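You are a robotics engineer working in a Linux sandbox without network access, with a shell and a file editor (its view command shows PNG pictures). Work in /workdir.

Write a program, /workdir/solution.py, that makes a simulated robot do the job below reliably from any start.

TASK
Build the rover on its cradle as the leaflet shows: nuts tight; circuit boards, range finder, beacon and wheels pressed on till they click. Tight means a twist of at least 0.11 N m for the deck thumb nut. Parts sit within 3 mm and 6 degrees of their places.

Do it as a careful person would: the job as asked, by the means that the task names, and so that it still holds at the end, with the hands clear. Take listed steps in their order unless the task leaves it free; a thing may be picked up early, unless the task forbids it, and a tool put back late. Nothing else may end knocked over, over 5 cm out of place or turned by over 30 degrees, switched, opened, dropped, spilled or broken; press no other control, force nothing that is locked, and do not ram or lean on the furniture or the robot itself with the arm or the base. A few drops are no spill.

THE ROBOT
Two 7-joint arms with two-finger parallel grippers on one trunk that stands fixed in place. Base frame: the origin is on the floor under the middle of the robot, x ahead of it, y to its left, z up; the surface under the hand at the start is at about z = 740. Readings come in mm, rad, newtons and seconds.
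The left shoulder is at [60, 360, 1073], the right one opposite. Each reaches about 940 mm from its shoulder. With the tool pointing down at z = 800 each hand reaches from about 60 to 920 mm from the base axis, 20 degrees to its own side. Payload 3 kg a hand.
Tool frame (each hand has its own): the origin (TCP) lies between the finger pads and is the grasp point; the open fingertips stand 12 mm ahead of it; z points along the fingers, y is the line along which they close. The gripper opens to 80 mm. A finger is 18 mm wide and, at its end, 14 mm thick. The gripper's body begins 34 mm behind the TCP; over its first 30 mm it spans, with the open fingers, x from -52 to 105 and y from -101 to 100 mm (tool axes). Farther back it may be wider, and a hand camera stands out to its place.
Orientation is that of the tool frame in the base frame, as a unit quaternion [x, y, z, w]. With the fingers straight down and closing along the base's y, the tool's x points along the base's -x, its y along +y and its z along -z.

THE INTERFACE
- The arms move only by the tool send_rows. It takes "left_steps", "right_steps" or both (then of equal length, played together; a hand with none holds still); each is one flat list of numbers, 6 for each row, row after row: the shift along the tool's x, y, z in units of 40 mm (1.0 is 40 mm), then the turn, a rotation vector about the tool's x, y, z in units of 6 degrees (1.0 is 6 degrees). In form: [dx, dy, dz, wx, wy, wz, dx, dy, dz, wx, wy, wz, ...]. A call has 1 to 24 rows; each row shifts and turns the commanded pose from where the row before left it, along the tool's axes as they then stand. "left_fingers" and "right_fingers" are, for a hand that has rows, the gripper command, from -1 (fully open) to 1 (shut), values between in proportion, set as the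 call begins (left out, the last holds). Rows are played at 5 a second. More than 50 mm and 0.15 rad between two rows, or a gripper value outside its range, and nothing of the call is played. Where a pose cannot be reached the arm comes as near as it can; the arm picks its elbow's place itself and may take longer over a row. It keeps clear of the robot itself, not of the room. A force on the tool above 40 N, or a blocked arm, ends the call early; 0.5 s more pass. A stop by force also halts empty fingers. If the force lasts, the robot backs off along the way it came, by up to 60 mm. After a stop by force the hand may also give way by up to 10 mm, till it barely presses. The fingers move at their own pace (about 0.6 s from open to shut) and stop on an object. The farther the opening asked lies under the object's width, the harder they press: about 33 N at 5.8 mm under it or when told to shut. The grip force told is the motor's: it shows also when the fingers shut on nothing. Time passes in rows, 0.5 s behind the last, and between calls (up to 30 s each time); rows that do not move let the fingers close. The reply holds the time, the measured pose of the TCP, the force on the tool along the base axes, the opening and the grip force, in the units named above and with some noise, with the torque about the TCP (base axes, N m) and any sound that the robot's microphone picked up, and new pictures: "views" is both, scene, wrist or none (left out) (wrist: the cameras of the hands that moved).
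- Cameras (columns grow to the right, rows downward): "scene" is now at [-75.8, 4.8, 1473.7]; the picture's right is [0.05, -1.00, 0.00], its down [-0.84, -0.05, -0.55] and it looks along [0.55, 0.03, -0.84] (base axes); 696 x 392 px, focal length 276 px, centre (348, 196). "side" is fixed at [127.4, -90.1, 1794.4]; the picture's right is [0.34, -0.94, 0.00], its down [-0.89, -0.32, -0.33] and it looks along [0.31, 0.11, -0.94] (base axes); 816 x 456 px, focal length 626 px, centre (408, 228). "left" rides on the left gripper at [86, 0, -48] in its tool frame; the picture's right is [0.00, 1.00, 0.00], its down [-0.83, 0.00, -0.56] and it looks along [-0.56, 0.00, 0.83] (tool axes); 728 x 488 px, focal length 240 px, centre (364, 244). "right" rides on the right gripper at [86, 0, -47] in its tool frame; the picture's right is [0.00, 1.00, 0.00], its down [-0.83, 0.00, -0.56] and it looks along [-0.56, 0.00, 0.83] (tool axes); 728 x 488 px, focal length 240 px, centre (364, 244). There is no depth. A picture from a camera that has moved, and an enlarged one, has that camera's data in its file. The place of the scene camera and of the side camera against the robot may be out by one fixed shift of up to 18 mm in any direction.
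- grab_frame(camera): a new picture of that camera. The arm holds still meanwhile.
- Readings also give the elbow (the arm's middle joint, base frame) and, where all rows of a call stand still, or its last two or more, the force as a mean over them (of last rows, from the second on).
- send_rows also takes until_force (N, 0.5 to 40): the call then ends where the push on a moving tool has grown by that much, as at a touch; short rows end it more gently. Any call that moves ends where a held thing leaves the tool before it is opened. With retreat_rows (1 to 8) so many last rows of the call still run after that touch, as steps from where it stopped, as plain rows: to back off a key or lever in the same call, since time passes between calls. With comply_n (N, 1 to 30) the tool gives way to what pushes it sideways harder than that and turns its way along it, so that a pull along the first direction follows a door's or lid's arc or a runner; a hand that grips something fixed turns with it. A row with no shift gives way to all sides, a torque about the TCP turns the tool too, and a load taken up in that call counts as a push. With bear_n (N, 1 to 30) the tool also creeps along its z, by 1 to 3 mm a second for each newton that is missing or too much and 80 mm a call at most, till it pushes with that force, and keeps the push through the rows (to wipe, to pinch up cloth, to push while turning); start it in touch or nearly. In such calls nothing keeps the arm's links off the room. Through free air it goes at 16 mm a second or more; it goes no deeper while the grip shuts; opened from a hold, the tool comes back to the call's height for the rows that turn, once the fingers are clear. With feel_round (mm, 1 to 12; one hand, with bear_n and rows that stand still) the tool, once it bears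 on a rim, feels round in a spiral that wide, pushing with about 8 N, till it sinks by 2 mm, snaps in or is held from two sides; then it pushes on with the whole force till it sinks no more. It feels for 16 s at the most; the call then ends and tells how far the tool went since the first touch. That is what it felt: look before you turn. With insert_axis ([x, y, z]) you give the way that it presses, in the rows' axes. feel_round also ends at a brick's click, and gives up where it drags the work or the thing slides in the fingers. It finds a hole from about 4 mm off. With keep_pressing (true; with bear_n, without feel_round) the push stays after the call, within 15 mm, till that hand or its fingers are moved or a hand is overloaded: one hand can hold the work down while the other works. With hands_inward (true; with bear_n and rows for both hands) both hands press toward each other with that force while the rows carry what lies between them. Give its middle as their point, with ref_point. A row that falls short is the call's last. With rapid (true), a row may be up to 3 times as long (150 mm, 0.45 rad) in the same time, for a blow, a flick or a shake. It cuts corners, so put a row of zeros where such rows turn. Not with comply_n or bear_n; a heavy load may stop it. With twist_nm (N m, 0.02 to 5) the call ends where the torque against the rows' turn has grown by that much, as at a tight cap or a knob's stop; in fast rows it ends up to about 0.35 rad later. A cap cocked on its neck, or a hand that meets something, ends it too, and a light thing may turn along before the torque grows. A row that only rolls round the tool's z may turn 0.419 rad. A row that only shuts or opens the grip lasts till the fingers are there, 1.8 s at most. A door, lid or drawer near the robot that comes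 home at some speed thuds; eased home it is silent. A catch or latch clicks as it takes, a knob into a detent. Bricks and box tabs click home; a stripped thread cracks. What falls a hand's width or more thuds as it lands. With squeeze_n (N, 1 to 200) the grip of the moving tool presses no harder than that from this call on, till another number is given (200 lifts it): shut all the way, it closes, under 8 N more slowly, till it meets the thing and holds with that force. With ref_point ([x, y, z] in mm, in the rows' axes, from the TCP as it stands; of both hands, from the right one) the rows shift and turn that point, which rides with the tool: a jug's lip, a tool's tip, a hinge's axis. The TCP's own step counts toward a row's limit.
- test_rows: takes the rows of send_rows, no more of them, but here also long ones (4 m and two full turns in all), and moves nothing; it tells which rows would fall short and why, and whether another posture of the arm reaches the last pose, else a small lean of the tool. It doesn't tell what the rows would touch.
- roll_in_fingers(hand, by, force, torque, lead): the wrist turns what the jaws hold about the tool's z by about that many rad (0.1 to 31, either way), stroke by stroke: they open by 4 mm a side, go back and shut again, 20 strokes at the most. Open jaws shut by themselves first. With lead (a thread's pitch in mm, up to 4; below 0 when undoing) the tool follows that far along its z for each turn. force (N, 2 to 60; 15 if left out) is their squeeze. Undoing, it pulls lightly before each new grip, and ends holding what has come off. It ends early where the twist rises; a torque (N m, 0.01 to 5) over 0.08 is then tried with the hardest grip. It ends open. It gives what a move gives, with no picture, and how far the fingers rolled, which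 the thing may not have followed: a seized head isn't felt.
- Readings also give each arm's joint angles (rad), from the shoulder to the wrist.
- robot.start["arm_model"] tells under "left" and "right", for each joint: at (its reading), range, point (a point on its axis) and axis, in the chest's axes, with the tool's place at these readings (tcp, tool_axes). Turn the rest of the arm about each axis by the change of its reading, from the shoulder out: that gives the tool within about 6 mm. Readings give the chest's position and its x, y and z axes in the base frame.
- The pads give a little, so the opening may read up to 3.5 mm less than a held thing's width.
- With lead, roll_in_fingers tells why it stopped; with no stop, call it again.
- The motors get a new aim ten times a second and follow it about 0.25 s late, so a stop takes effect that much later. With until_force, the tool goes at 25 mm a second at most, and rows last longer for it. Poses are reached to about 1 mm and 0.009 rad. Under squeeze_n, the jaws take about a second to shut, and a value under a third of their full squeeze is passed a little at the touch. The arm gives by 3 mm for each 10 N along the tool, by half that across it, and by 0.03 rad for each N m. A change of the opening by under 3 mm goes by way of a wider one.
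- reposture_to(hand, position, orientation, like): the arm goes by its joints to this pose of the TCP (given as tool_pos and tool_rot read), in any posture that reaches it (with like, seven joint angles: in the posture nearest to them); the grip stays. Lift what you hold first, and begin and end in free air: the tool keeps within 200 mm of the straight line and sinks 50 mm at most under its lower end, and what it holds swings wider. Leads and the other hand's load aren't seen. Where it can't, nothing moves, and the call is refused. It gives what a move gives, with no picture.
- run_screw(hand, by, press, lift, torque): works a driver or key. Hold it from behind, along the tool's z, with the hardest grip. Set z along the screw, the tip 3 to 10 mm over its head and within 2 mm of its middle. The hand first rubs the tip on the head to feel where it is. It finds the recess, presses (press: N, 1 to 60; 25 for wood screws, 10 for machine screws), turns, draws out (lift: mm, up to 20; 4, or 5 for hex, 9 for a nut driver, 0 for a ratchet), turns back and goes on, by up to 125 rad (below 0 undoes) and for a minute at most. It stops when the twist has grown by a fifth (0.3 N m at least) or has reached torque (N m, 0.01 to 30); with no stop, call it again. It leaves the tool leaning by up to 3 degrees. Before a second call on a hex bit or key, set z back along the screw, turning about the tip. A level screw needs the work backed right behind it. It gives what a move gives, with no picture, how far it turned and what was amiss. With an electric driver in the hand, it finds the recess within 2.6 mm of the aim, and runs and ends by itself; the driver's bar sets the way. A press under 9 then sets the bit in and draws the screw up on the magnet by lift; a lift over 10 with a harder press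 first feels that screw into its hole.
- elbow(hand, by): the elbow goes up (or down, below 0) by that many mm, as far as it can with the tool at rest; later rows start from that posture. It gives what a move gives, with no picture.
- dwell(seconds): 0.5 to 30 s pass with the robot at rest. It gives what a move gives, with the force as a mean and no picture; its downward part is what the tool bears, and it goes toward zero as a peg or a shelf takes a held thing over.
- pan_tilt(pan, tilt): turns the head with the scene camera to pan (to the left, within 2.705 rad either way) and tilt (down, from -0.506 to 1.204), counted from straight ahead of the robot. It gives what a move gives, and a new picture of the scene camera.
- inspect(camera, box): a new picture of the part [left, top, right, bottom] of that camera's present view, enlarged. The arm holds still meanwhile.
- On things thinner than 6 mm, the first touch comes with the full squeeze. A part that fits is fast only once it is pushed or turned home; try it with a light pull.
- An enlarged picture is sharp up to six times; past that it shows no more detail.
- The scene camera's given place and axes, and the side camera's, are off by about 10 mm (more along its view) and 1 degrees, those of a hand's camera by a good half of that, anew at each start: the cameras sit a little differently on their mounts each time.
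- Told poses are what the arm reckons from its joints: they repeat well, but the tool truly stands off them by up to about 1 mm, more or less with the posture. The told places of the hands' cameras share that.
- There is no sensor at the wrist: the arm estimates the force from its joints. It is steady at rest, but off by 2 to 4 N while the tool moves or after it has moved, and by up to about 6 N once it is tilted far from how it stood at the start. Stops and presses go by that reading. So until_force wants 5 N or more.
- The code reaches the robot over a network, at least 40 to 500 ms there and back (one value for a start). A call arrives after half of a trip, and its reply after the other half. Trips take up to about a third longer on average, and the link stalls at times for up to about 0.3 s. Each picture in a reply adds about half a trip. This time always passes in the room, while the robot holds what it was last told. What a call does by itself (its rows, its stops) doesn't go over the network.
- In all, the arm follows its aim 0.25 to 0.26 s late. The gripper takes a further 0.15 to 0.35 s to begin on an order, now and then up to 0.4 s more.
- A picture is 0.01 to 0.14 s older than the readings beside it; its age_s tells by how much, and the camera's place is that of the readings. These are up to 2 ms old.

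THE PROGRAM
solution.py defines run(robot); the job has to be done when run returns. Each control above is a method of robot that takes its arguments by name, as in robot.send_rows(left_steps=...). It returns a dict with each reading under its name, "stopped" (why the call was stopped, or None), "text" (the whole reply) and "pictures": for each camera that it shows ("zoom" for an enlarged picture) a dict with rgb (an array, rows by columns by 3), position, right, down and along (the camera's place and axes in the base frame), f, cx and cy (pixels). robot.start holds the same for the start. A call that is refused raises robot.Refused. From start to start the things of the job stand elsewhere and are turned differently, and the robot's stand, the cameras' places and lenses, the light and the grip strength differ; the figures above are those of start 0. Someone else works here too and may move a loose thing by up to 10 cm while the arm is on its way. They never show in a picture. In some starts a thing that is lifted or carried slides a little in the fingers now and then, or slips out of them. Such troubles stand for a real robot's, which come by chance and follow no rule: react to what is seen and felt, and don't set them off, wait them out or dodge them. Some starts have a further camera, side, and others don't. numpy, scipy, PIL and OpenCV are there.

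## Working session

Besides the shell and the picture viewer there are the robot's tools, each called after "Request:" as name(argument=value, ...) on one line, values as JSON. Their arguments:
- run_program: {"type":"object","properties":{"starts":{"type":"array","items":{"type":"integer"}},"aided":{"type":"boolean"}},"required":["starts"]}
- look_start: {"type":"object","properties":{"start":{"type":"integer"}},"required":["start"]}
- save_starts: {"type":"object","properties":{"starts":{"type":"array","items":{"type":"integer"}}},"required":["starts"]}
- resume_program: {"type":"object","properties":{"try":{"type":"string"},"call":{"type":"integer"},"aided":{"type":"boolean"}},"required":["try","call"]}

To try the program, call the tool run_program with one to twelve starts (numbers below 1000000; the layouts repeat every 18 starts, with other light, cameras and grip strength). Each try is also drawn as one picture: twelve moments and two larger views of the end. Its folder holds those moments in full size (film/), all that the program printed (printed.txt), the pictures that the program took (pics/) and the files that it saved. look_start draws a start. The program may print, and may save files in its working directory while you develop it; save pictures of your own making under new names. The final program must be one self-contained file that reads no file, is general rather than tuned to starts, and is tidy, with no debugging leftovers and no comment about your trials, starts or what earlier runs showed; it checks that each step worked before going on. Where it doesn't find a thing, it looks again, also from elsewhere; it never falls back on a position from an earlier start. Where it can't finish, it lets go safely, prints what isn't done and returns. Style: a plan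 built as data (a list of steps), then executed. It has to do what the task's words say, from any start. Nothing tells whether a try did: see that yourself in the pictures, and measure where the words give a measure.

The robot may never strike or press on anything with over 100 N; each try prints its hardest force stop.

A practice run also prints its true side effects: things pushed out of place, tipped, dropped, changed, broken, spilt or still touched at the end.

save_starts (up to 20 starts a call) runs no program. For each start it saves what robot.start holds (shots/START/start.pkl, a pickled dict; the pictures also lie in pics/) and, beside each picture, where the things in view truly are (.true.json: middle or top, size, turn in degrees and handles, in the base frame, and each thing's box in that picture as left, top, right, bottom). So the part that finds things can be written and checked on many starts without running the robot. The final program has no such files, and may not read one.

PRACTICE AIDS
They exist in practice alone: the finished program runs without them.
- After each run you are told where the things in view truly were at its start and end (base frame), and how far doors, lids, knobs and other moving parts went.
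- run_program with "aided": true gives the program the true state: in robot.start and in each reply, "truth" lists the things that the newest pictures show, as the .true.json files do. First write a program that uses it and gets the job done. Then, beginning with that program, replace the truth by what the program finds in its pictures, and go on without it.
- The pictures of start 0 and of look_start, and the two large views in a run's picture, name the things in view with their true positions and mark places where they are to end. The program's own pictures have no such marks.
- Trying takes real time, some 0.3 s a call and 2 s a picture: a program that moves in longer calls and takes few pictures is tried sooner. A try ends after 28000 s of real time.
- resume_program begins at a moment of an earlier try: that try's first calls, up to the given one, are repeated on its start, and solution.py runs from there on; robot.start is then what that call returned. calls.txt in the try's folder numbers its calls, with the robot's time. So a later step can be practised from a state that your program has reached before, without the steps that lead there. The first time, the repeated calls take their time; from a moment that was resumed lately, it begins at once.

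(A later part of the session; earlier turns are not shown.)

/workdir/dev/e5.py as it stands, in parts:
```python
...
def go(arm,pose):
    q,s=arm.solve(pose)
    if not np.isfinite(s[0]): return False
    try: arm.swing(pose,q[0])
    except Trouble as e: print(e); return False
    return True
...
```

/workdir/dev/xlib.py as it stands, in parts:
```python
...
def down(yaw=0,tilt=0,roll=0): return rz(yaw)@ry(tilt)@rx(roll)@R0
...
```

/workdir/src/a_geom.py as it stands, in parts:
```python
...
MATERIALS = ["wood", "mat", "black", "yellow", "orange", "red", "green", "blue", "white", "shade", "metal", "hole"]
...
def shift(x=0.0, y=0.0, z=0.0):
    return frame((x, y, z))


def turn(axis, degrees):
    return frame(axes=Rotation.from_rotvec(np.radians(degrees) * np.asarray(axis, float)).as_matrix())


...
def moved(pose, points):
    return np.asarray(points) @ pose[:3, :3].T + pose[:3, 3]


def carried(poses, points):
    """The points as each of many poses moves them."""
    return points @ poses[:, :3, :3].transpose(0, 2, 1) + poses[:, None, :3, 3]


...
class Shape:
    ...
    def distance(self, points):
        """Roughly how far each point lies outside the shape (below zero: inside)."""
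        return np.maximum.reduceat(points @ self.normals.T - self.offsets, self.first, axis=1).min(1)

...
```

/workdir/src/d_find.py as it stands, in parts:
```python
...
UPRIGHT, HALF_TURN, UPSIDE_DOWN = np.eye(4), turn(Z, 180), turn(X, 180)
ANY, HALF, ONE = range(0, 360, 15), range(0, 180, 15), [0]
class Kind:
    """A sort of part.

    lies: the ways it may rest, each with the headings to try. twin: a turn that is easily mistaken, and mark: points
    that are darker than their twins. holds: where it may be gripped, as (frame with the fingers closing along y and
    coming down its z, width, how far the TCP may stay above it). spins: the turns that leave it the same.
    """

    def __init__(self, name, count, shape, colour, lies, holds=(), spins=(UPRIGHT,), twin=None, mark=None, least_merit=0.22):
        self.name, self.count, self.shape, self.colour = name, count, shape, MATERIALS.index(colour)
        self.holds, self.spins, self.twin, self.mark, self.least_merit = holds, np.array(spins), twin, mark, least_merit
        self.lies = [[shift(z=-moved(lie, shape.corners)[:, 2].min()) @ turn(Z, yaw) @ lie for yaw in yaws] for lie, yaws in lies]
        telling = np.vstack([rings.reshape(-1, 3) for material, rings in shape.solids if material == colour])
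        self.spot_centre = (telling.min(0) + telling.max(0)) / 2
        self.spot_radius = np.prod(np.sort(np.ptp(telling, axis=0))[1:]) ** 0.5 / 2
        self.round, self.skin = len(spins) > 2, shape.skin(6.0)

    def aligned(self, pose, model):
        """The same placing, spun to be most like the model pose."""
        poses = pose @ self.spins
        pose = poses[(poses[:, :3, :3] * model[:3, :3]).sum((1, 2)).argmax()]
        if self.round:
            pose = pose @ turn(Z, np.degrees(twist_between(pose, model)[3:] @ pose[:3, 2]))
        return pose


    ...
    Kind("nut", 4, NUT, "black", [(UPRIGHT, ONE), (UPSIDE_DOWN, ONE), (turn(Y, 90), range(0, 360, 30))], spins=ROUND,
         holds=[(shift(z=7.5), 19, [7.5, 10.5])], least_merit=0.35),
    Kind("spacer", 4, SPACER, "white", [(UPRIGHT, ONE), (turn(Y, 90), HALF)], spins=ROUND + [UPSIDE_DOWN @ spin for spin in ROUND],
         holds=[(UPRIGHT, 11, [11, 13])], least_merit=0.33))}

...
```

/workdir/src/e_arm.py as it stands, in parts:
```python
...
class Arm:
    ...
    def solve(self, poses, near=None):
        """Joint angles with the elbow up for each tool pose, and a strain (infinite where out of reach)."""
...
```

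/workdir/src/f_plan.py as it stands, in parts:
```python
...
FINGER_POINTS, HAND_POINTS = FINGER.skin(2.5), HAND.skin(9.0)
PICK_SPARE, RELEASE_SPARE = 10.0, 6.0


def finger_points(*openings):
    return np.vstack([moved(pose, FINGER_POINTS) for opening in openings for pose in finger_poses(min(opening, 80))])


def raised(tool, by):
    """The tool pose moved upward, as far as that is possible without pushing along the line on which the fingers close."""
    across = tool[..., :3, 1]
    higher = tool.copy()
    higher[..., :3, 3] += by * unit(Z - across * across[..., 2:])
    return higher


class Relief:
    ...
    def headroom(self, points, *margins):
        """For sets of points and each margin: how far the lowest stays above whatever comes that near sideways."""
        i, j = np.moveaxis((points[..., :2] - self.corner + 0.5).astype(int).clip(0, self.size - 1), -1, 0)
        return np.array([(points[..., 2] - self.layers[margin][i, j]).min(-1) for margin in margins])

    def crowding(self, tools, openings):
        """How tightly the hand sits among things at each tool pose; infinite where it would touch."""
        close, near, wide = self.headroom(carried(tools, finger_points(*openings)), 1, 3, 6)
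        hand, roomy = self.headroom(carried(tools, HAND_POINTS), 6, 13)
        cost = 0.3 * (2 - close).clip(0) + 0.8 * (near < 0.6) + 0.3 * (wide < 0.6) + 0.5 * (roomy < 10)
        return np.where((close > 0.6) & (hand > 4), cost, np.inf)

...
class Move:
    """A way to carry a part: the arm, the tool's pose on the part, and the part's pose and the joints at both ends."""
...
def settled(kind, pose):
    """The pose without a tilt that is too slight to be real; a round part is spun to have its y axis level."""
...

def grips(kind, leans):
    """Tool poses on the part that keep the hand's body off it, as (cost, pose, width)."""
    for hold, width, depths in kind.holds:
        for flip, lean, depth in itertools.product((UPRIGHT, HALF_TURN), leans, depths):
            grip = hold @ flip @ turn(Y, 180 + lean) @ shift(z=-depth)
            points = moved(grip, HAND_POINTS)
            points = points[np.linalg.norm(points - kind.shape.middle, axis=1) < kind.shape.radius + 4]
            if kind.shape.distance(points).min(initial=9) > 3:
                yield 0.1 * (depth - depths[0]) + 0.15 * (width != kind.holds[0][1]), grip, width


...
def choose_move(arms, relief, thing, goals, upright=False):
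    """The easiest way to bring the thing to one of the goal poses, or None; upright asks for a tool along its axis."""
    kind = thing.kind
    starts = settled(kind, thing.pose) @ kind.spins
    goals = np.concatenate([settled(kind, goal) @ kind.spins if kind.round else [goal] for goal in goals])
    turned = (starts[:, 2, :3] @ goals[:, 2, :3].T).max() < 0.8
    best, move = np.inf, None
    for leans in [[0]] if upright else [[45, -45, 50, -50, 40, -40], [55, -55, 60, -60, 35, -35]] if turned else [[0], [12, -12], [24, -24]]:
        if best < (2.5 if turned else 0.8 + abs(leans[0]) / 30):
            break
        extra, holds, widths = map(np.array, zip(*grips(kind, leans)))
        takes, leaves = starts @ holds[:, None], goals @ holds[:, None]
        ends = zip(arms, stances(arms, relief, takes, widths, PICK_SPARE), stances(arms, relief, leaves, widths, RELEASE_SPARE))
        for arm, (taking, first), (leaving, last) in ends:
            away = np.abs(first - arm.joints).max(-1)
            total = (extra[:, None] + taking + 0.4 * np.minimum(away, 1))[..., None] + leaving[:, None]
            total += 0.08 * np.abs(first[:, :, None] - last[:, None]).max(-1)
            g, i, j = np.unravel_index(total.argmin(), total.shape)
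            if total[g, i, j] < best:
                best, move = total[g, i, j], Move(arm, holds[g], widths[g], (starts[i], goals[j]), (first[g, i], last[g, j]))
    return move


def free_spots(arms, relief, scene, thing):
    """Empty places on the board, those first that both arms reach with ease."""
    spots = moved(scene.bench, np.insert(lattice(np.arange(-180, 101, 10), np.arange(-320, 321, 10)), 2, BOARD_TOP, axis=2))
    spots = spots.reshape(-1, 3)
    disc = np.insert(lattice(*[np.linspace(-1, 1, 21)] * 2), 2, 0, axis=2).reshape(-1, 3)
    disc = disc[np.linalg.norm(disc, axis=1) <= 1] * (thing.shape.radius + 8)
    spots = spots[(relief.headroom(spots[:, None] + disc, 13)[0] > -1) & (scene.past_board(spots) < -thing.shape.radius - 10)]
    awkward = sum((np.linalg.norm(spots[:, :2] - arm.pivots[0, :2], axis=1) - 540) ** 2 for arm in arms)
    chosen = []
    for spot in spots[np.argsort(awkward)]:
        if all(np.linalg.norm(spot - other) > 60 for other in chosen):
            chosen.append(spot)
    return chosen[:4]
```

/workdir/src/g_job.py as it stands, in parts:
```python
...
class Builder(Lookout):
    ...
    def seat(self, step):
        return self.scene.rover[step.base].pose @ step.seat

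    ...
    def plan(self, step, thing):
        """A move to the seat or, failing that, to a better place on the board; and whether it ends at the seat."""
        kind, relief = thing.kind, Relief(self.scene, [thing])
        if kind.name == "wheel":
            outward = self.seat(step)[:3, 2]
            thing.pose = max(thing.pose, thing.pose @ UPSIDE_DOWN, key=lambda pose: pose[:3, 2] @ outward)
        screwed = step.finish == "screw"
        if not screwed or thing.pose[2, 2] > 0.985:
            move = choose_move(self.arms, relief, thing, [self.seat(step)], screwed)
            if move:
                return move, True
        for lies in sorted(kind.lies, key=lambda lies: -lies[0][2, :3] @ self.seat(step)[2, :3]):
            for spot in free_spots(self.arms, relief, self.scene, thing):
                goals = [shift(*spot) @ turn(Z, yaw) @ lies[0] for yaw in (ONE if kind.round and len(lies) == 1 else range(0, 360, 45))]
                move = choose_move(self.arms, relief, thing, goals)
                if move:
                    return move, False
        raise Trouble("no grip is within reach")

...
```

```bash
Link.call = call
_glide = Arm.glide
def glide(self, pose, *a, **k):
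    r = _glide(self, pose, *a, **k); log('      miss', tstr(pose, self.pose)); return r
Arm.glide = glide
_alook = Arm.look
_VIEWS = []
def alook(self, *a, **k):
    v = _alook(self, *a, **k); v.n = _N[0]; v.drawn = {}; _VIEWS.append(v)
    os.makedirs('my', exist_ok=True)
    pickle.dump(dict(f=v.f, cx=v.centre[0] + .5, cy=v.centre[1] + .5, tool=v.tool, opening=v.opening, arm=self.name, mount=self.mount, light=self.light, scene=_dump_scene()), open(f'my/{v.n:04d}.pkl', 'wb'))
    cv2.imwrite(f'my/{v.n:04d}.png', v.rgb[..., ::-1], [cv2.IMWRITE_PNG_COMPRESSION, 1])
    return v
Arm.look = alook
def _flush():
    for v in _VIEWS: pickle.dump(v.drawn, open(f'my/{v.n:04d}.fit', 'wb'))
    _VIEWS.clear()
def _key(t):
    for n, x in _B[0].scene.rover.items():
        if x is t: return n
    return t.kind.name
_refit = Scene.refit
def refit(self, views, thing, *a, **k):
    p = thing.pose; s = _refit(self, views, thing, *a, **k)
    log(f'   refit {_key(thing)} v{[v.n for v in views]} s={s:.2f} d={tstr(p, thing.pose)}')
    for v in views: v.drawn[_key(thing)] = (thing.kind.name, thing.pose)
    return s
Scene.refit = refit
_rr = Scene.refit_rover
def rr(self, views, *a, **k):
    p = self.rover['chassis'].pose; s = _rr(self, views, *a, **k)
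    log(f"   rover v{[v.n for v in views]} s={s:.2f} d={tstr(p, self.rover['chassis'].pose)} at {pstr(self.rover['chassis'].pose)}")
    for v in views:
        for n, t in self.rover.items(): v.drawn[n] = (t.kind.name, t.pose)
    return s
Scene.refit_rover = rr
_spot = Scene.spot
def spot(self, views, kind, *a, **k):
    f = _spot(self, views, kind, *a, **k)
    log(f'   spot {kind.name} v{[v.n for v in views][:2]}', *[f'| {m:.2f} {pstr(p)}' for m, p in f])
    for v in views:
        for i, (m, p) in enumerate(f): v.drawn[f'{kind.name}{i}'] = (kind.name, p)
    return f
Scene.spot = spot
_plan = Builder.plan
def plan(self, step, thing):
    t = time.process_time(); m, d = _plan(self, step, thing)
    log(f'   plan {m.arm.name} direct={d} w={m.width} take {pstr(m.start @ m.grip)} leave {pstr(m.goal @ m.grip)} q={m.goal_joints} {time.process_time()-t:.1f}s')
    return m, d
Builder.plan = plan
_short = Builder.short
def short(self, step):
    s = _short(self, step); log(f'   short {s:.2f} off {tstr(self.tool_at(step, s), self.move.arm.pose)}'); return s
Builder.short = short
_tinit = Trouble.__init__
def tinit(self, *a):
    log('   !! TROUBLE', *a); _tinit(self, *a)
Trouble.__init__ = tinit
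def _dump_scene():
    s = _B[0] and _B[0].scene
    return s and dict(bench=s.bench, leaflet=s.leaflet, rover={n: (t.kind.name, t.pose) for n, t in s.rover.items()}, loose=[(t.kind.name, t.pose) for t in s.loose])
def _load_scene(d):
    s = Scene(d['bench']); s.leaflet = d['leaflet']; K = dict(KINDS, chassis=FRAME)
    s.rover = {n: Thing(K[k], p) for n, (k, p) in d['rover'].items()}; s.loose = [Thing(K[k], p) for k, p in d['loose']]
    return s
_fit_part = Builder.fit_part
def fit_part(self, step):
    if step.name in self.scene.rover: return
    _flush()
    log(f'=== {step.name} after call {_N[0]} real {time.time()-_T0:.0f}s cpu {time.process_time():.0f}s')
    st = dict(self.link.readings); st['pictures'] = {a.name: a.lens for a in self.arms}
    pickle.dump(dict(scene=_dump_scene(), start=st, arms=[(a.mount, a.light) for a in self.arms]), open(f'state_{_N[0]}.pkl', 'wb'))
    if step.name == CFG.get('stop'): raise SystemError('stop')
    _fit_part(self, step)
    if step.name in self.scene.rover:
        p = self.scene.rover[step.name].pose; log('   SEATED', tstr(step.kind.aligned(self.seat(step), p), p))
Builder.fit_part = fit_part
_binit = Builder.__init__
def binit(self, robot):
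    _B[0] = self
    if robot.start['clock'] < 1: return _binit(self, robot)
    d = pickle.load(open(f"/workdir/runs/{CFG['try']}/state_{CFG['call']}.pkl", 'rb')); _N[0] = CFG['call']
    now = dict(robot.start); robot.start = d['start']; _binit(self, robot)
    self.link.readings.update({k: v for k, v in now.items() if k != 'pictures'})
    self.scene = _load_scene(d['scene'])
    for a, (m, l) in zip(self.arms, d['arms']): a.mount, a.light = m, l
    self.find_bench = lambda: None
    first = self.survey
    def survey(*a, **k): self.survey = first
    self.survey = survey
Builder.__init__ = binit
_run = run
def run(robot):
    try: _run(robot)
    except Exception as e:
        log(traceback.format_exc()); print('EXC', repr(e), 'call', _N[0])
    _flush(); log(f'=== end real {time.time()-_T0:.0f}s cpu {time.process_time():.0f}s')
E
cat > dev/build.sh <<'E'
#!/bin/bash
# usage: build.sh [final | JSON]
cd /workdir
if [ "$1" = final ]; then cat src/[a-z]_*.py > solution.py; else echo "${1:-{\}}" > dev/cfg.json; cat src/[a-z]_*.py dev/hook.py > solution.py; fi
python3 -m py_compile solution.py && rm -rf __pycache__
E
chmod +x dev/build.sh
cat > dev/t_plan.py <<'E'
exec(open('/workdir/dev/dlib.py').read())
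L=pickle.load(open('dev/labels.pkl','rb'))
CODE=dict(D='deck',W='wheel',S='shield',B='battery',C='controller',M='motor',b='beacon',F='finder',n='nut',s='spacer')
class R: pass
for k in sys.argv[1:]:
    r=f'/workdir/runs/008_start{k}'; rb=R(); rb.start=pickle.load(open('shots/0/start.pkl','rb')); b=Builder(rb)
    C=truth_chassis(r); b.scene=sc=Scene(C); sc.leaflet=C@shift(300,-15,MAT_TOP)
    sc.loose=[Thing(KINDS[CODE[c]],p) for c,p,t in L[r]]+[Thing(KINDS['wheel'],C@shift(60,150*s,2)@turn(X,90)) for s in SIDES]
    print('start',k,C[:3,3])
    for st in PLAN:
        th=[t for t in sc.loose if t.kind is st.kind]
        if not th: print('  missing',st.name); sc.rover[st.name]=Thing(st.kind,b.seat(st)); continue
        th=min(th,key=lambda t:np.linalg.norm(t.centre-b.seat(st)[:3,3]))
        for i in range(3):
            t0=time.time()
            try: m,d=b.plan(st,th)
            except Trouble as e: print('  FAIL',st.name,e,pstr(th.pose)); break
            a,c=m.start@m.grip,m.goal@m.grip
            if len(sys.argv)==2 or not d or tilt(c)>1 or time.time()-t0>3: print(f'  {st.name:18} {m.arm.name[0]} {d} w{m.width} take {a[:3,3].round()} t{tilt(a):.0f} leave {c[:3,3].round()} t{tilt(c):.0f} cam {np.degrees(np.arctan2(c[1,0],c[0,0])):.0f} {time.time()-t0:.1f}s')
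            th.pose=m.goal
            if d: break
        th.pose=b.seat(st); sc.loose.remove(th); sc.rover[st.name]=th
E
python3 dev/t_plan.py 0
```

```text
start 0 [480.    0.  775.8]
  battery            l True w38 take [ 477. -233.  767.] t0 leave [443.   0. 796.] t0 cam 90 0.2s
  left motor         r True w19.0 take [436. 148. 768.] t0 leave [516.  40. 797.] t0 cam 180 0.1s
  right motor        l True w19.0 take [ 437. -148.  768.] t0 leave [516. -40. 797.] t0 cam -0 0.1s
  rear left spacer   l True w11 take [596. 346. 764.] t0 leave [556.  40. 798.] t0 cam -165 0.6s
  rear right spacer  r True w11 take [380. 305. 769.] t0 leave [556. -40. 798.] t0 cam 165 0.6s
  front left spacer  r True w11 take [322. 301. 770.] t0 leave [404.  40. 798.] t0 cam -60 0.2s
  FAIL front right spacer no grip is within reach [318.2  351.49 745.4 ] [ -90.32   -0.07 -174.95]
  deck               r True w48 take [490. 262. 772.] t0 leave [480.  -0. 814.] t0 cam -90 0.1s
  rear left nut      r True w19 take [ 492. -102.  762.] t0 leave [556.  40. 816.] t0 cam -105 0.2s
  rear right nut     l True w19 take [351. -88. 763.] t0 leave [556. -40. 816.] t0 cam -135 0.2s
  front left nut     l False w19 take [255. -28. 755.] t12 leave [430. -92. 763.] t12 cam 90 0.8s
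  front left nut     r True w19 take [430. -90. 763.] t0 leave [404.  40. 816.] t0 cam -90 0.2s
  FAIL front right nut no grip is within reach [ 577.02 -346.6   748.38] [90.78 -0.04 -9.37]
  controller         r True w56 take [ 437. -439.  755.] t12 leave [475.   0. 822.] t12 cam -0 0.2s
  shield             l True w54 take [ 289. -134.  764.] t0 leave [476.   0. 837.] t0 cam 180 0.1s
  beacon             r True w22 take [395.  97. 768.] t0 leave [546.   0. 823.] t0 cam 135 0.7s
  range finder       r True w48 take [277. 360. 769.] t0 leave [420.  -0. 831.] t0 cam -0 0.1s
  left wheel         r True w59 take [540. 150. 781.] t0 leave [531.  64. 790.] t0 cam -90 0.2s
  right wheel        l True w59 take [ 540. -150.  781.] t0 leave [531. -64. 790.] t0 cam 90 0.2s
```

```bash
cd /workdir; python3 - <<'E'
def sub(f,a,b):
    s=open(f).read(); assert a in s,(f,a); open(f,'w').write(s.replace(a,b,1))
s=open('src/f_plan.py').read()
a,b=s.index('def grips('),s.index('def free_spots(')
s=s[:a]+'''def slant(tools):
    """The cost of tool poses that do not point straight down."""
    lean, roll = np.degrees(np.arccos(-tools[..., 2, 2].clip(-1, 1))), np.abs(tools[..., 2, 1])
    return np.where((lean < 56) & (roll < 0.55), lean / 40 + 2 * roll, np.inf)


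def hand_clears(shape, grip):
    points = moved(grip, HAND_POINTS)
    return shape.distance(points[np.linalg.norm(points - shape.middle, axis=1) < shape.radius + 4]).min(initial=9) > 3


def stances(arms, relief, tools, widths, spare):
    """For each arm: the cost of each tool pose (by grip and spin) and the joint angles there."""
    costs = slant(tools)
    costs[costs > costs.min(1, keepdims=True) + 0.6] = np.inf
    for cost, poses, width in zip(costs, tools, widths):
        some = np.isfinite(cost)
        cost[some] += relief.crowding(poses[some], (width, width + spare))
    for arm in arms:
        wrists = tools[..., :3, 3] - 200 * tools[..., :3, 2] - arm.pivots[0]
        some = np.isfinite(costs) & (np.linalg.norm(wrists, axis=-1) < 860)
        total, joints = np.full(costs.shape, np.inf), np.zeros(costs.shape + (7,))
        if some.any():
            joints[some], strain = arm.solve(tools[some])
            total[some] = costs[some] + strain + 0.5 * arm.solve(raised(tools[some], 60), joints[some])[1]
        yield total + (-arm.side * tools[..., 1, 3] / 250).clip(0) ** 2, joints


def choose_move(arms, relief, thing, goals, leans=range(-96, 97, 6)):
    """The easiest way to bring the thing to one of the goal poses, or None."""
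    kind = thing.kind
    starts = settled(kind, thing.pose) @ kind.spins
    goals = np.concatenate([settled(kind, goal) @ kind.spins if kind.round else [goal] for goal in goals])
    extra, grips, widths = map(np.array, zip(*[
        (0.1 * (depth - depths[0]) + 0.15 * (width != kind.holds[0][1]), hold @ flip @ turn(Y, 180 + lean) @ shift(z=-depth), width)
        for hold, width, depths in kind.holds for flip, lean, depth in itertools.product((UPRIGHT, HALF_TURN), leans, depths)]))
    takes, leaves = starts @ grips[:, None], goals @ grips[:, None]
    least = extra + slant(takes).min(1) + slant(leaves).min(1)
    order, best, move = list(np.argsort(least)), np.inf, None
    while order and least[order[0]] + 0.8 < best:
        batch, order = [g for g in order[:8] if least[g] < np.inf and hand_clears(kind.shape, grips[g])], order[8:]
        for arm, (taking, first), (leaving, last) in zip(arms, stances(arms, relief, takes[batch], widths[batch], PICK_SPARE),
                                                         stances(arms, relief, leaves[batch], widths[batch], RELEASE_SPARE)):
            taking += extra[batch, None] + 0.4 * np.abs(first - arm.joints).max(-1).clip(0, 1)
            total = taking[..., None] + leaving[:, None] + 0.08 * np.abs(first[:, :, None, 6] - last[:, None, :, 6])
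            if total.min(initial=np.inf) < best:
                g, i, j = np.unravel_index(total.argmin(), total.shape)
                best = total[g, i, j]
                move = Move(arm, grips[batch[g]], widths[batch[g]], (starts[i], goals[j]), (first[g, i], last[g, j]))
    return move


'''+s[b:]
s=s.replace('''        close, near, wide = self.headroom(carried(tools, finger_points(*openings)), 1, 3, 6)
''','''        close, near, wide = self.headroom(carried(tools, finger_points(*openings)), 1, 3, 6)
''')
open('src/f_plan.py','w').write(s)
sub('src/d_find.py','''coming down its z, width, how far the TCP may stay above it). spins: the turns that leave it the same.
    """

    def __init__(self, name, count, shape, colour, lies, holds=(), spins=(UPRIGHT,), twin=None, mark=None, least_merit=0.22):
        self.name, self.count, self.shape, self.colour = name, count, shape, MATERIALS.index(colour)
        self.holds, self.spins, self.twin, self.mark, self.least_merit = holds, np.array(spins), twin, mark, least_merit
        self.lies = [[shift(z=-moved(lie, shape.corners)[:, 2].min()) @ turn(Z, yaw) @ lie for yaw in yaws] for lie, yaws in lies]
''','''coming down its z, width, how far the TCP may stay above it). spins: the turns that leave it the same. slack: from
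    how many degrees it rocks back into a lie when it is let go.
    """

    def __init__(self, name, count, shape, colour, lies, holds=(), spins=(UPRIGHT,), twin=None, mark=None, slack=0, least_merit=0.22):
        self.name, self.count, self.shape, self.colour = name, count, shape, MATERIALS.index(colour)
        self.holds, self.spins, self.twin, self.mark = holds, np.array(spins), twin, mark
        self.slack, self.least_merit = slack, least_merit
        self.lies = [[self.resting(turn(Z, yaw) @ lie) for yaw in yaws] for lie, yaws in lies]
''')
sub('src/d_find.py','''    def aligned(self''','''    def resting(self, lie):
        return shift(z=-moved(lie, self.shape.corners)[:, 2].min()) @ lie

    def aligned(self''')
sub('src/d_find.py','''holds=[(shift(z=7.5), 19, [7.5, 10.5])], least_merit=0.35),''','''holds=[(shift(z=7.5), 19, [7.5, 10.5]), (shift(z=6) @ turn(X, 90), 12, [6, 9])], slack=18, least_merit=0.35),''')
sub('src/d_find.py','''holds=[(UPRIGHT, 11, [11, 13])], least_merit=0.33))}''','''holds=[(UPRIGHT, 11, [8.6, 11, 13]), (turn(X, 90), 22, [8.6])], least_merit=0.33))}''')
sub('src/g_job.py','''choose_move(self.arms, relief, thing, [self.seat(step)], screwed)''','''choose_move(self.arms, relief, thing, [self.seat(step)], [0] if screwed else LEANS)''')
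sub('src/g_job.py','''        for lies in sorted(kind.lies, key=lambda lies: -lies[0][2, :3] @ self.seat(step)[2, :3]):
            for spot in free_spots(self.arms, relief, self.scene, thing):
                goals = [shift(*spot) @ turn(Z, yaw) @ lies[0] for yaw in (ONE if kind.round and len(lies) == 1 else range(0, 360, 45))]
                move = choose_move(self.arms, relief, thing, goals)
                if move:
                    return move, False
''','''        lies = sorted((lies[0] for lies in kind.lies), key=lambda lie: -lie[2, :3] @ self.seat(step)[2, :3])
        spots = free_spots(self.arms, relief, self.scene, thing)
        for lie, slacks, spot in itertools.product(lies, ([0], [-kind.slack, kind.slack])[:1 + bool(kind.slack)], spots):
            goals = [shift(*spot) @ kind.resting(turn(Z, yaw) @ turn(Y, slack) @ lie) for slack in slacks for yaw in range(0, 360, 45)]
            move = choose_move(self.arms, relief, thing, goals, LEANS)
            if move:
                return move, False
''')
sub('src/f_plan.py','goals, leans=range(-96, 97, 6)):','goals, leans):')
sub('src/f_plan.py','PICK_SPARE, RELEASE_SPARE = 10.0, 6.0','PICK_SPARE, RELEASE_SPARE = 10.0, 6.0\nLEANS = range(-100, 101, 5)')
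sub('src/f_plan.py','''    goals = np.concatenate([settled(kind, goal) @ kind.spins if kind.round else [goal] for goal in goals])
''','''    goals = np.concatenate([settled(kind, goal) @ kind.spins if kind.round else [goal] for goal in goals])
    goals = goals[np.unique(goals.round(2), axis=0, return_index=True)[1]]
''')
E
time python3 dev/t_plan.py 0 2 3 7 10 12 13 15 16 19 22 26
```

```text
start 0 [480.    0.  775.8]
  rear left spacer   l True w11 take [597. 347. 762.] t5 leave [557.  40. 795.] t5 cam 180 1.3s
  rear right spacer  l True w11 take [383. 304. 766.] t20 leave [559. -41. 795.] t20 cam 165 2.7s
  front left spacer  r True w11 take [322. 301. 767.] t0 leave [404.  40. 795.] t0 cam -60 3.1s
  front right spacer r False w11 take [318. 351. 758.] t0 leave [430. -90. 766.] t0 cam -90 7.7s
  front right spacer l False w11 take [430. -91. 764.] t5 leave [430. -91. 764.] t5 cam 90 6.3s
  front right spacer l False w11 take [430. -91. 764.] t5 leave [430. -91. 764.] t5 cam 90 6.3s
  deck               l True w36 take [490. 262. 772.] t5 leave [481.   0. 814.] t5 cam 180 0.3s
  front left nut     l False w19 take [255. -28. 755.] t10 leave [430. -91. 763.] t10 cam 90 1.0s
  front right nut    r False w19 take [ 576. -353.  759.] t4 leave [430. -97. 768.] t5 cam -90 10.6s
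  front right nut    l False w19 take [430. -98. 765.] t5 leave [430. -98. 765.] t5 cam 90 9.8s
  front right nut    l False w19 take [430. -98. 765.] t5 leave [430. -98. 765.] t5 cam 90 10.1s
  controller         r True w56 take [ 436. -438.  755.] t5 leave [476.   0. 822.] t5 cam 180 0.5s
  beacon             r True w22 take [395.  98. 768.] t5 leave [547.   1. 823.] t5 cam -135 0.6s
  left wheel         r True w59 take [540. 150. 781.] t5 leave [531.  65. 790.] t5 cam -90 0.2s
  right wheel        l True w59 take [ 540. -150.  781.] t5 leave [531. -65. 790.] t5 cam 90 0.2s
start 2 [ 630.  -150.   775.8]
  battery            r False w38 take [ 752. -463.  766.] t42 leave [ 490. -312.  767.] t50 cam -90 1.4s
  right motor        r True w19.0 take [ 588. -298.  768.] t5 leave [ 666. -190.  797.] t5 cam 180 0.2s
  rear left spacer   r True w11 take [ 553. -259.  766.] t5 leave [ 707. -110.  795.] t5 cam 180 1.7s
  rear right spacer  r True w11 take [ 410. -179.  762.] t15 leave [ 709. -189.  797.] t15 cam -165 2.6s
  front left spacer  l True w11 take [402.  -2. 762.] t5 leave [ 554. -111.  795.] t5 cam 120 1.0s
  FAIL front right spacer no grip is within reach [683.45 234.97 750.59] [  -0.2    -0.14 -134.08]
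  front right nut    r False w19 take [ 434. -426.  765.] t15 leave [461. -18. 765.] t15 cam -120 1.4s
  controller         r True w56 take [ 486. -559.  755.] t5 leave [ 628. -150.  822.] t5 cam 180 0.1s
  beacon             r True w22 take [ 435. -243.  766.] t15 leave [ 698. -149.  822.] t15 cam -150 1.2s
  FAIL range finder no grip is within reach [493.05 104.12 754.25] [175.18  89.7  119.55]
  left wheel         r True w59 take [690.   0. 781.] t5 leave [681. -85. 790.] t5 cam -90 0.2s
  right wheel        r True w59 take [ 690. -300.  781.] t5 leave [ 681. -215.  790.] t5 cam 90 0.2s
start 3 [680.    0.  775.8]
  FAIL battery no grip is within reach [ 717.17 -382.59  737.67] [ -0.78   0.21 -78.48]
  front left spacer  l True w11 take [499. 298. 770.] t5 leave [604.  39. 795.] t5 cam 120 1.1s
  front right spacer l False w11 take [604. 352. 762.] t0 leave [510.  -0. 766.] t0 cam 45 8.3s
  front right spacer r False w11 take [510.  -0. 766.] t0 leave [510.  -0. 766.] t0 cam -135 7.5s
  front right spacer r False w11 take [510.  -0. 766.] t0 leave [510.  -0. 766.] t0 cam -135 7.7s
  FAIL front left nut no grip is within reach [ 462.38 -242.27  739.09] [ -1.32  -0.82 -19.45]
  controller         r True w56 take [ 742. -226.  762.] t5 leave [676.   0. 820.] t5 cam 180 0.1s
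  left wheel         l True w59 take [740. 151. 781.] t10 leave [731.  65. 790.] t10 cam 90 0.2s
  right wheel        r True w59 take [ 740. -151.  781.] t10 leave [731. -65. 790.] t10 cam -90 0.2s
start 7 [630.    0.  775.8]
  FAIL rear left spacer no grip is within reach [766.48 -13.91 752.41] [   0.13    0.06 -134.53]
  rear right spacer  r False w11 take [417.   4. 756.] t1 leave [460.   0. 766.] t0 cam -180 7.5s
  rear right spacer  r False w11 take [461.  -0. 764.] t5 leave [461.  -0. 764.] t5 cam -180 8.4s
  rear right spacer  r False w11 take [461.  -0. 764.] t5 leave [461.  -0. 764.] t5 cam -180 7.7s
  front left spacer  l True w11 take [571. 224. 771.] t5 leave [554.  39. 795.] t5 cam 120 0.3s
  front right spacer l True w11 take [480. 384. 760.] t15 leave [556. -41. 795.] t15 cam 165 2.3s
  rear left nut      l False w19 take [544. -80. 763.] t5 leave [461.  -0. 763.] t5 cam 150 0.7s
  rear right nut     r False w19 take [505.  16. 764.] t10 leave [461.   1. 763.] t10 cam -150 1.2s
  FAIL shield no grip is within reach [ 651.05 -391.66  739.25] [   0.24   -0.26 -115.68]
  range finder       r True w19 take [ 575. -253.  778.] t5 leave [562.   0. 833.] t5 cam -90 0.1s
  left wheel         l True w59 take [690. 151. 781.] t10 leave [681.  65. 790.] t10 cam 90 0.2s
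  right wheel        r True w59 take [ 690. -151.  781.] t10 leave [681. -65. 790.] t10 cam -90 0.2s
start 10 [630.    0.  775.8]
  battery            r True w38 take [ 782. -316.  765.] t11 leave [593.  -1. 796.] t5 cam -90 0.2s
  front right spacer l False w11 take [762. 188. 759.] t6 leave [461.   0. 766.] t5 cam -0 7.9s
  front right spacer r False w11 take [461.  -0. 764.] t5 leave [461.  -0. 764.] t5 cam -180 7.6s
  front right spacer r False w11 take [461.  -0. 764.] t5 leave [461.  -0. 764.] t5 cam -180 7.1s
  FAIL shield no grip is within reach [ 506.47 -384.25  738.95] [   0.32    0.37 -169.02]
  left wheel         l True w59 take [690. 151. 781.] t10 leave [681.  65. 790.] t10 cam 90 0.2s
  right wheel        r True w59 take [ 690. -151.  781.] t10 leave [681. -65. 790.] t10 cam -90 0.2s
start 12 [530.  -50.  775.8]
  battery            r True w38 take [ 620. -268.  770.] t15 leave [493. -53. 798.] t15 cam -90 0.6s
  right motor        r True w19.0 take [ 487. -199.  771.] t5 leave [566. -90. 800.] t5 cam 180 0.2s
  rear left spacer   l True w11 take [639. 129. 772.] t5 leave [607. -10. 795.] t5 cam 180 1.1s
  rear right spacer  r True w11 take [407.  -2. 769.] t5 leave [607. -90. 795.] t5 cam -0 1.6s
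  front left spacer  r True w11 take [412.  90. 768.] t5 leave [454.  -9. 795.] t5 cam -60 1.0s
  front right spacer r True w11 take [304. 204. 760.] t5 leave [455. -90. 795.] t5 cam -165 3.3s
  FAIL rear left nut no grip is within reach [610.22  35.06 747.99] [ 0.12 -0.09 61.22]
  rear right nut     r False w19 take [ 425. -411.  758.] t30 leave [457.  43. 765.] t42 cam -45 3.6s
  rear right nut     r False w19 take [462.  40. 767.] t9 leave [458.  44. 765.] t25 cam -60 1.1s
  front left nut     r False w19 take [ 334. -457.  757.] t30 leave [461.  45. 764.] t30 cam -105 1.7s
  front right nut    r False w19 take [ 434. -481.  755.] t10 leave [460.  41. 763.] t10 cam -90 0.9s
  front right nut    r False w19 take [460.  41. 763.] t10 leave [460.  41. 763.] t10 cam -90 0.6s
  front right nut    r False w19 take [460.  41. 763.] t10 leave [460.  41. 763.] t10 cam -90 0.6s
  beacon             r True w22 take [ 425. -260.  769.] t15 leave [598. -49. 822.] t15 cam -150 1.2s
  range finder       l True w48 take [319. -45. 770.] t5 leave [470. -50. 831.] t5 cam 180 0.2s
  left wheel         r True w59 take [590. 100. 781.] t5 leave [581.  15. 790.] t5 cam -90 0.2s
  right wheel        l True w59 take [ 590. -200.  781.] t5 leave [ 581. -115.  790.] t5 cam 90 0.2s
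start 13 [530.    0.  775.8]
  right motor        r True w19.0 take [ 487. -149.  771.] t5 leave [566. -40. 800.] t5 cam 180 0.2s
  front right spacer l True w11 take [449. 366. 762.] t15 leave [457. -41. 797.] t15 cam 165 2.7s
  rear left nut      r False w19 take [546.  88. 765.] t10 leave [398.   0. 766.] t10 cam -15 1.4s
  FAIL front left nut no grip is within reach [323.99 104.02 740.72] [ 16.14 -22.44 -23.77]
  controller         r True w56 take [ 399. -437.  754.] t10 leave [525.   0. 822.] t10 cam -0 0.5s
  shield             r True w54 take [ 490. -350.  764.] t9 leave [527.   0. 837.] t5 cam 180 0.2s
  beacon             l True w22 take [468. 241. 768.] t10 leave [597.  -1. 823.] t10 cam 135 0.8s
  range finder       r True w19 take [ 482. -263.  778.] t15 leave [462.   1. 833.] t15 cam -90 0.3s
  left wheel         r True w59 take [590. 150. 781.] t5 leave [581.  65. 790.] t5 cam -90 0.2s
  right wheel        l True w59 take [ 590. -150.  781.] t5 leave [581. -65. 790.] t5 cam 90 0.2s
start 15 [580.    0.  775.8]
  battery            r True w38 take [ 499. -388.  760.] t10 leave [543.   1. 796.] t10 cam -90 0.1s
  front left spacer  l True w11 take [475. 259. 766.] t5 leave [504.  39. 795.] t5 cam 120 1.2s
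  front right spacer l True w11 take [392. 327. 768.] t20 leave [507. -41. 795.] t20 cam 165 3.5s
  rear right nut     l False w19 take [553. -80. 765.] t10 leave [448.  -0. 766.] t10 cam 15 1.6s
  beacon             r True w22 take [ 501. -206.  768.] t5 leave [647.   1. 823.] t5 cam -135 0.6s
  range finder       l False w48 take [345.  -4. 761.] t55 leave [470. 112. 783.] t35 cam 90 0.6s
  left wheel         r True w59 take [640. 150. 781.] t5 leave [631.  65. 790.] t5 cam -90 0.2s
  right wheel        l True w59 take [ 640. -150.  781.] t5 leave [631. -65. 790.] t5 cam 90 0.2s
start 16 [580.  -50.  775.8]
  battery            r True w38 take [ 556. -276.  769.] t20 leave [543. -46. 798.] t20 cam -90 0.5s
  rear left spacer   r False w11 take [711.  32. 760.] t6 leave [499.  41. 766.] t5 cam 135 7.2s
  rear left spacer   r False w11 take [499.  41. 764.] t5 leave [500.  41. 764.] t5 cam -90 5.4s
  rear left spacer   r False w11 take [500.  40. 762.] t0 leave [500.  40. 762.] t0 cam -90 5.1s
  rear right spacer  r True w11 take [551.  67. 768.] t5 leave [657. -90. 795.] t5 cam 180 1.2s
  front left spacer  l True w11 take [ 387. -102.  767.] t5 leave [504. -11. 795.] t5 cam 120 0.3s
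  front right spacer r True w11 take [349. 205. 760.] t5 leave [505. -90. 795.] t5 cam -165 2.6s
  rear left nut      l False w19 take [455. -33. 763.] t10 leave [449. -50. 763.] t10 cam 15 1.4s
  front left nut     l False w19 take [370.   0. 760.] t10 leave [447. -51. 765.] t15 cam 15 1.4s
  front right nut    r False w19 take [ 640. -407.  760.] t15 leave [500.  50. 767.] t15 cam -90 13.6s
  front right nut    l False w19 take [500.  53. 766.] t30 leave [447. -53. 765.] t42 cam 45 3.8s
  front right nut    l False w19 take [450. -48. 767.] t9 leave [446. -52. 765.] t25 cam 30 1.5s
  shield             r True w54 take [ 466. -503.  759.] t5 leave [577. -50. 837.] t5 cam 180 0.1s
  range finder       r False w19 take [ 635. -142.  778.] t0 leave [472.  50. 779.] t0 cam -90 1.2s
  left wheel         r True w59 take [640. 100. 781.] t5 leave [631.  15. 790.] t5 cam -90 0.2s
  right wheel        r True w59 take [ 640. -201.  781.] t10 leave [ 631. -115.  790.] t10 cam -90 0.2s
start 19 [680.  -50.  775.8]
  FAIL rear left spacer no grip is within reach [811.59   8.23 751.35] [  0.07   0.05 -31.84]
  front right spacer l True w11 take [489. 328. 760.] t10 leave [605. -90. 795.] t10 cam 165 3.2s
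  controller         r True w56 take [ 550. -466.  754.] t5 leave [678. -50. 822.] t5 cam 180 0.2s
  FAIL shield no grip is within reach [532.95 -95.2  750.14] [ -0.11  -0.38 -90.64]
  beacon             l True w22 take [554. 211. 769.] t5 leave [745. -49. 823.] t5 cam 135 1.0s
  range finder       r True w19 take [586.  44. 776.] t15 leave [612. -51. 833.] t15 cam 90 0.5s
  left wheel         l True w59 take [740. 101. 781.] t10 leave [731.  15. 790.] t10 cam 90 0.2s
  right wheel        r True w59 take [ 740. -201.  781.] t10 leave [ 731. -115.  790.] t10 cam -90 0.2s
start 22 [ 530.  -150.   775.8]
  battery            r True w38 take [ 593. -455.  767.] t5 leave [ 493. -149.  796.] t5 cam -90 0.1s
  right motor        r True w19.0 take [ 489. -298.  770.] t10 leave [ 567. -190.  800.] t10 cam 180 0.4s
  rear left spacer   r True w11 take [482. -43. 767.] t5 leave [ 607. -110.  795.] t5 cam 180 1.6s
  rear right spacer  l True w11 take [ 319. -208.  763.] t0 leave [ 606. -190.  798.] t0 cam -15 3.3s
  front left spacer  l True w11 take [357.   6. 768.] t5 leave [ 454. -111.  795.] t5 cam 120 1.1s
  front right spacer r True w11 take [316.  -9. 763.] t15 leave [ 456. -189.  795.] t15 cam -165 2.8s
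  rear left nut      r False w19 take [ 550. -231.  766.] t10 leave [461.   1. 766.] t10 cam -135 1.7s
  FAIL rear right nut no grip is within reach [ 609.57 -242.32  747.78] [   1.3     0.3  -157.08]
  controller         r True w56 take [ 341. -393.  762.] t25 leave [ 531. -150.  821.] t25 cam 180 0.6s
  FAIL shield no grip is within reach [ 456.72 -506.28  743.13] [  -8.33    2.09 -110.19]
  beacon             r True w22 take [347.  47. 767.] t5 leave [ 597. -149.  823.] t5 cam -135 0.9s
  left wheel         r True w59 take [590.   0. 781.] t5 leave [581. -85. 790.] t5 cam -90 0.2s
  right wheel        r True w59 take [ 590. -300.  781.] t5 leave [ 581. -215.  790.] t5 cam 90 0.3s
start 26 [580.  -50.  775.8]
  right motor        r True w19.0 take [ 538. -198.  772.] t5 leave [616. -90. 800.] t5 cam 180 0.2s
  FAIL rear right spacer no grip is within reach [368.39 -21.43 745.41] [-88.61  -0.09  90.79]
  front right spacer l True w11 take [445. 301. 764.] t15 leave [507. -91. 799.] t15 cam 165 3.2s
  FAIL range finder no grip is within reach [ 576.41 -148.24  746.92] [  0.3   -0.06 -34.2 ]
  left wheel         r True w59 take [640. 100. 781.] t5 leave [631.  15. 790.] t5 cam -90 0.2s
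  right wheel        r True w59 take [ 640. -201.  781.] t10 leave [ 631. -115.  790.] t10 cam -90 0.3s
real	8m27.658s
user	8m22.057s
sys	0m1.889s
```

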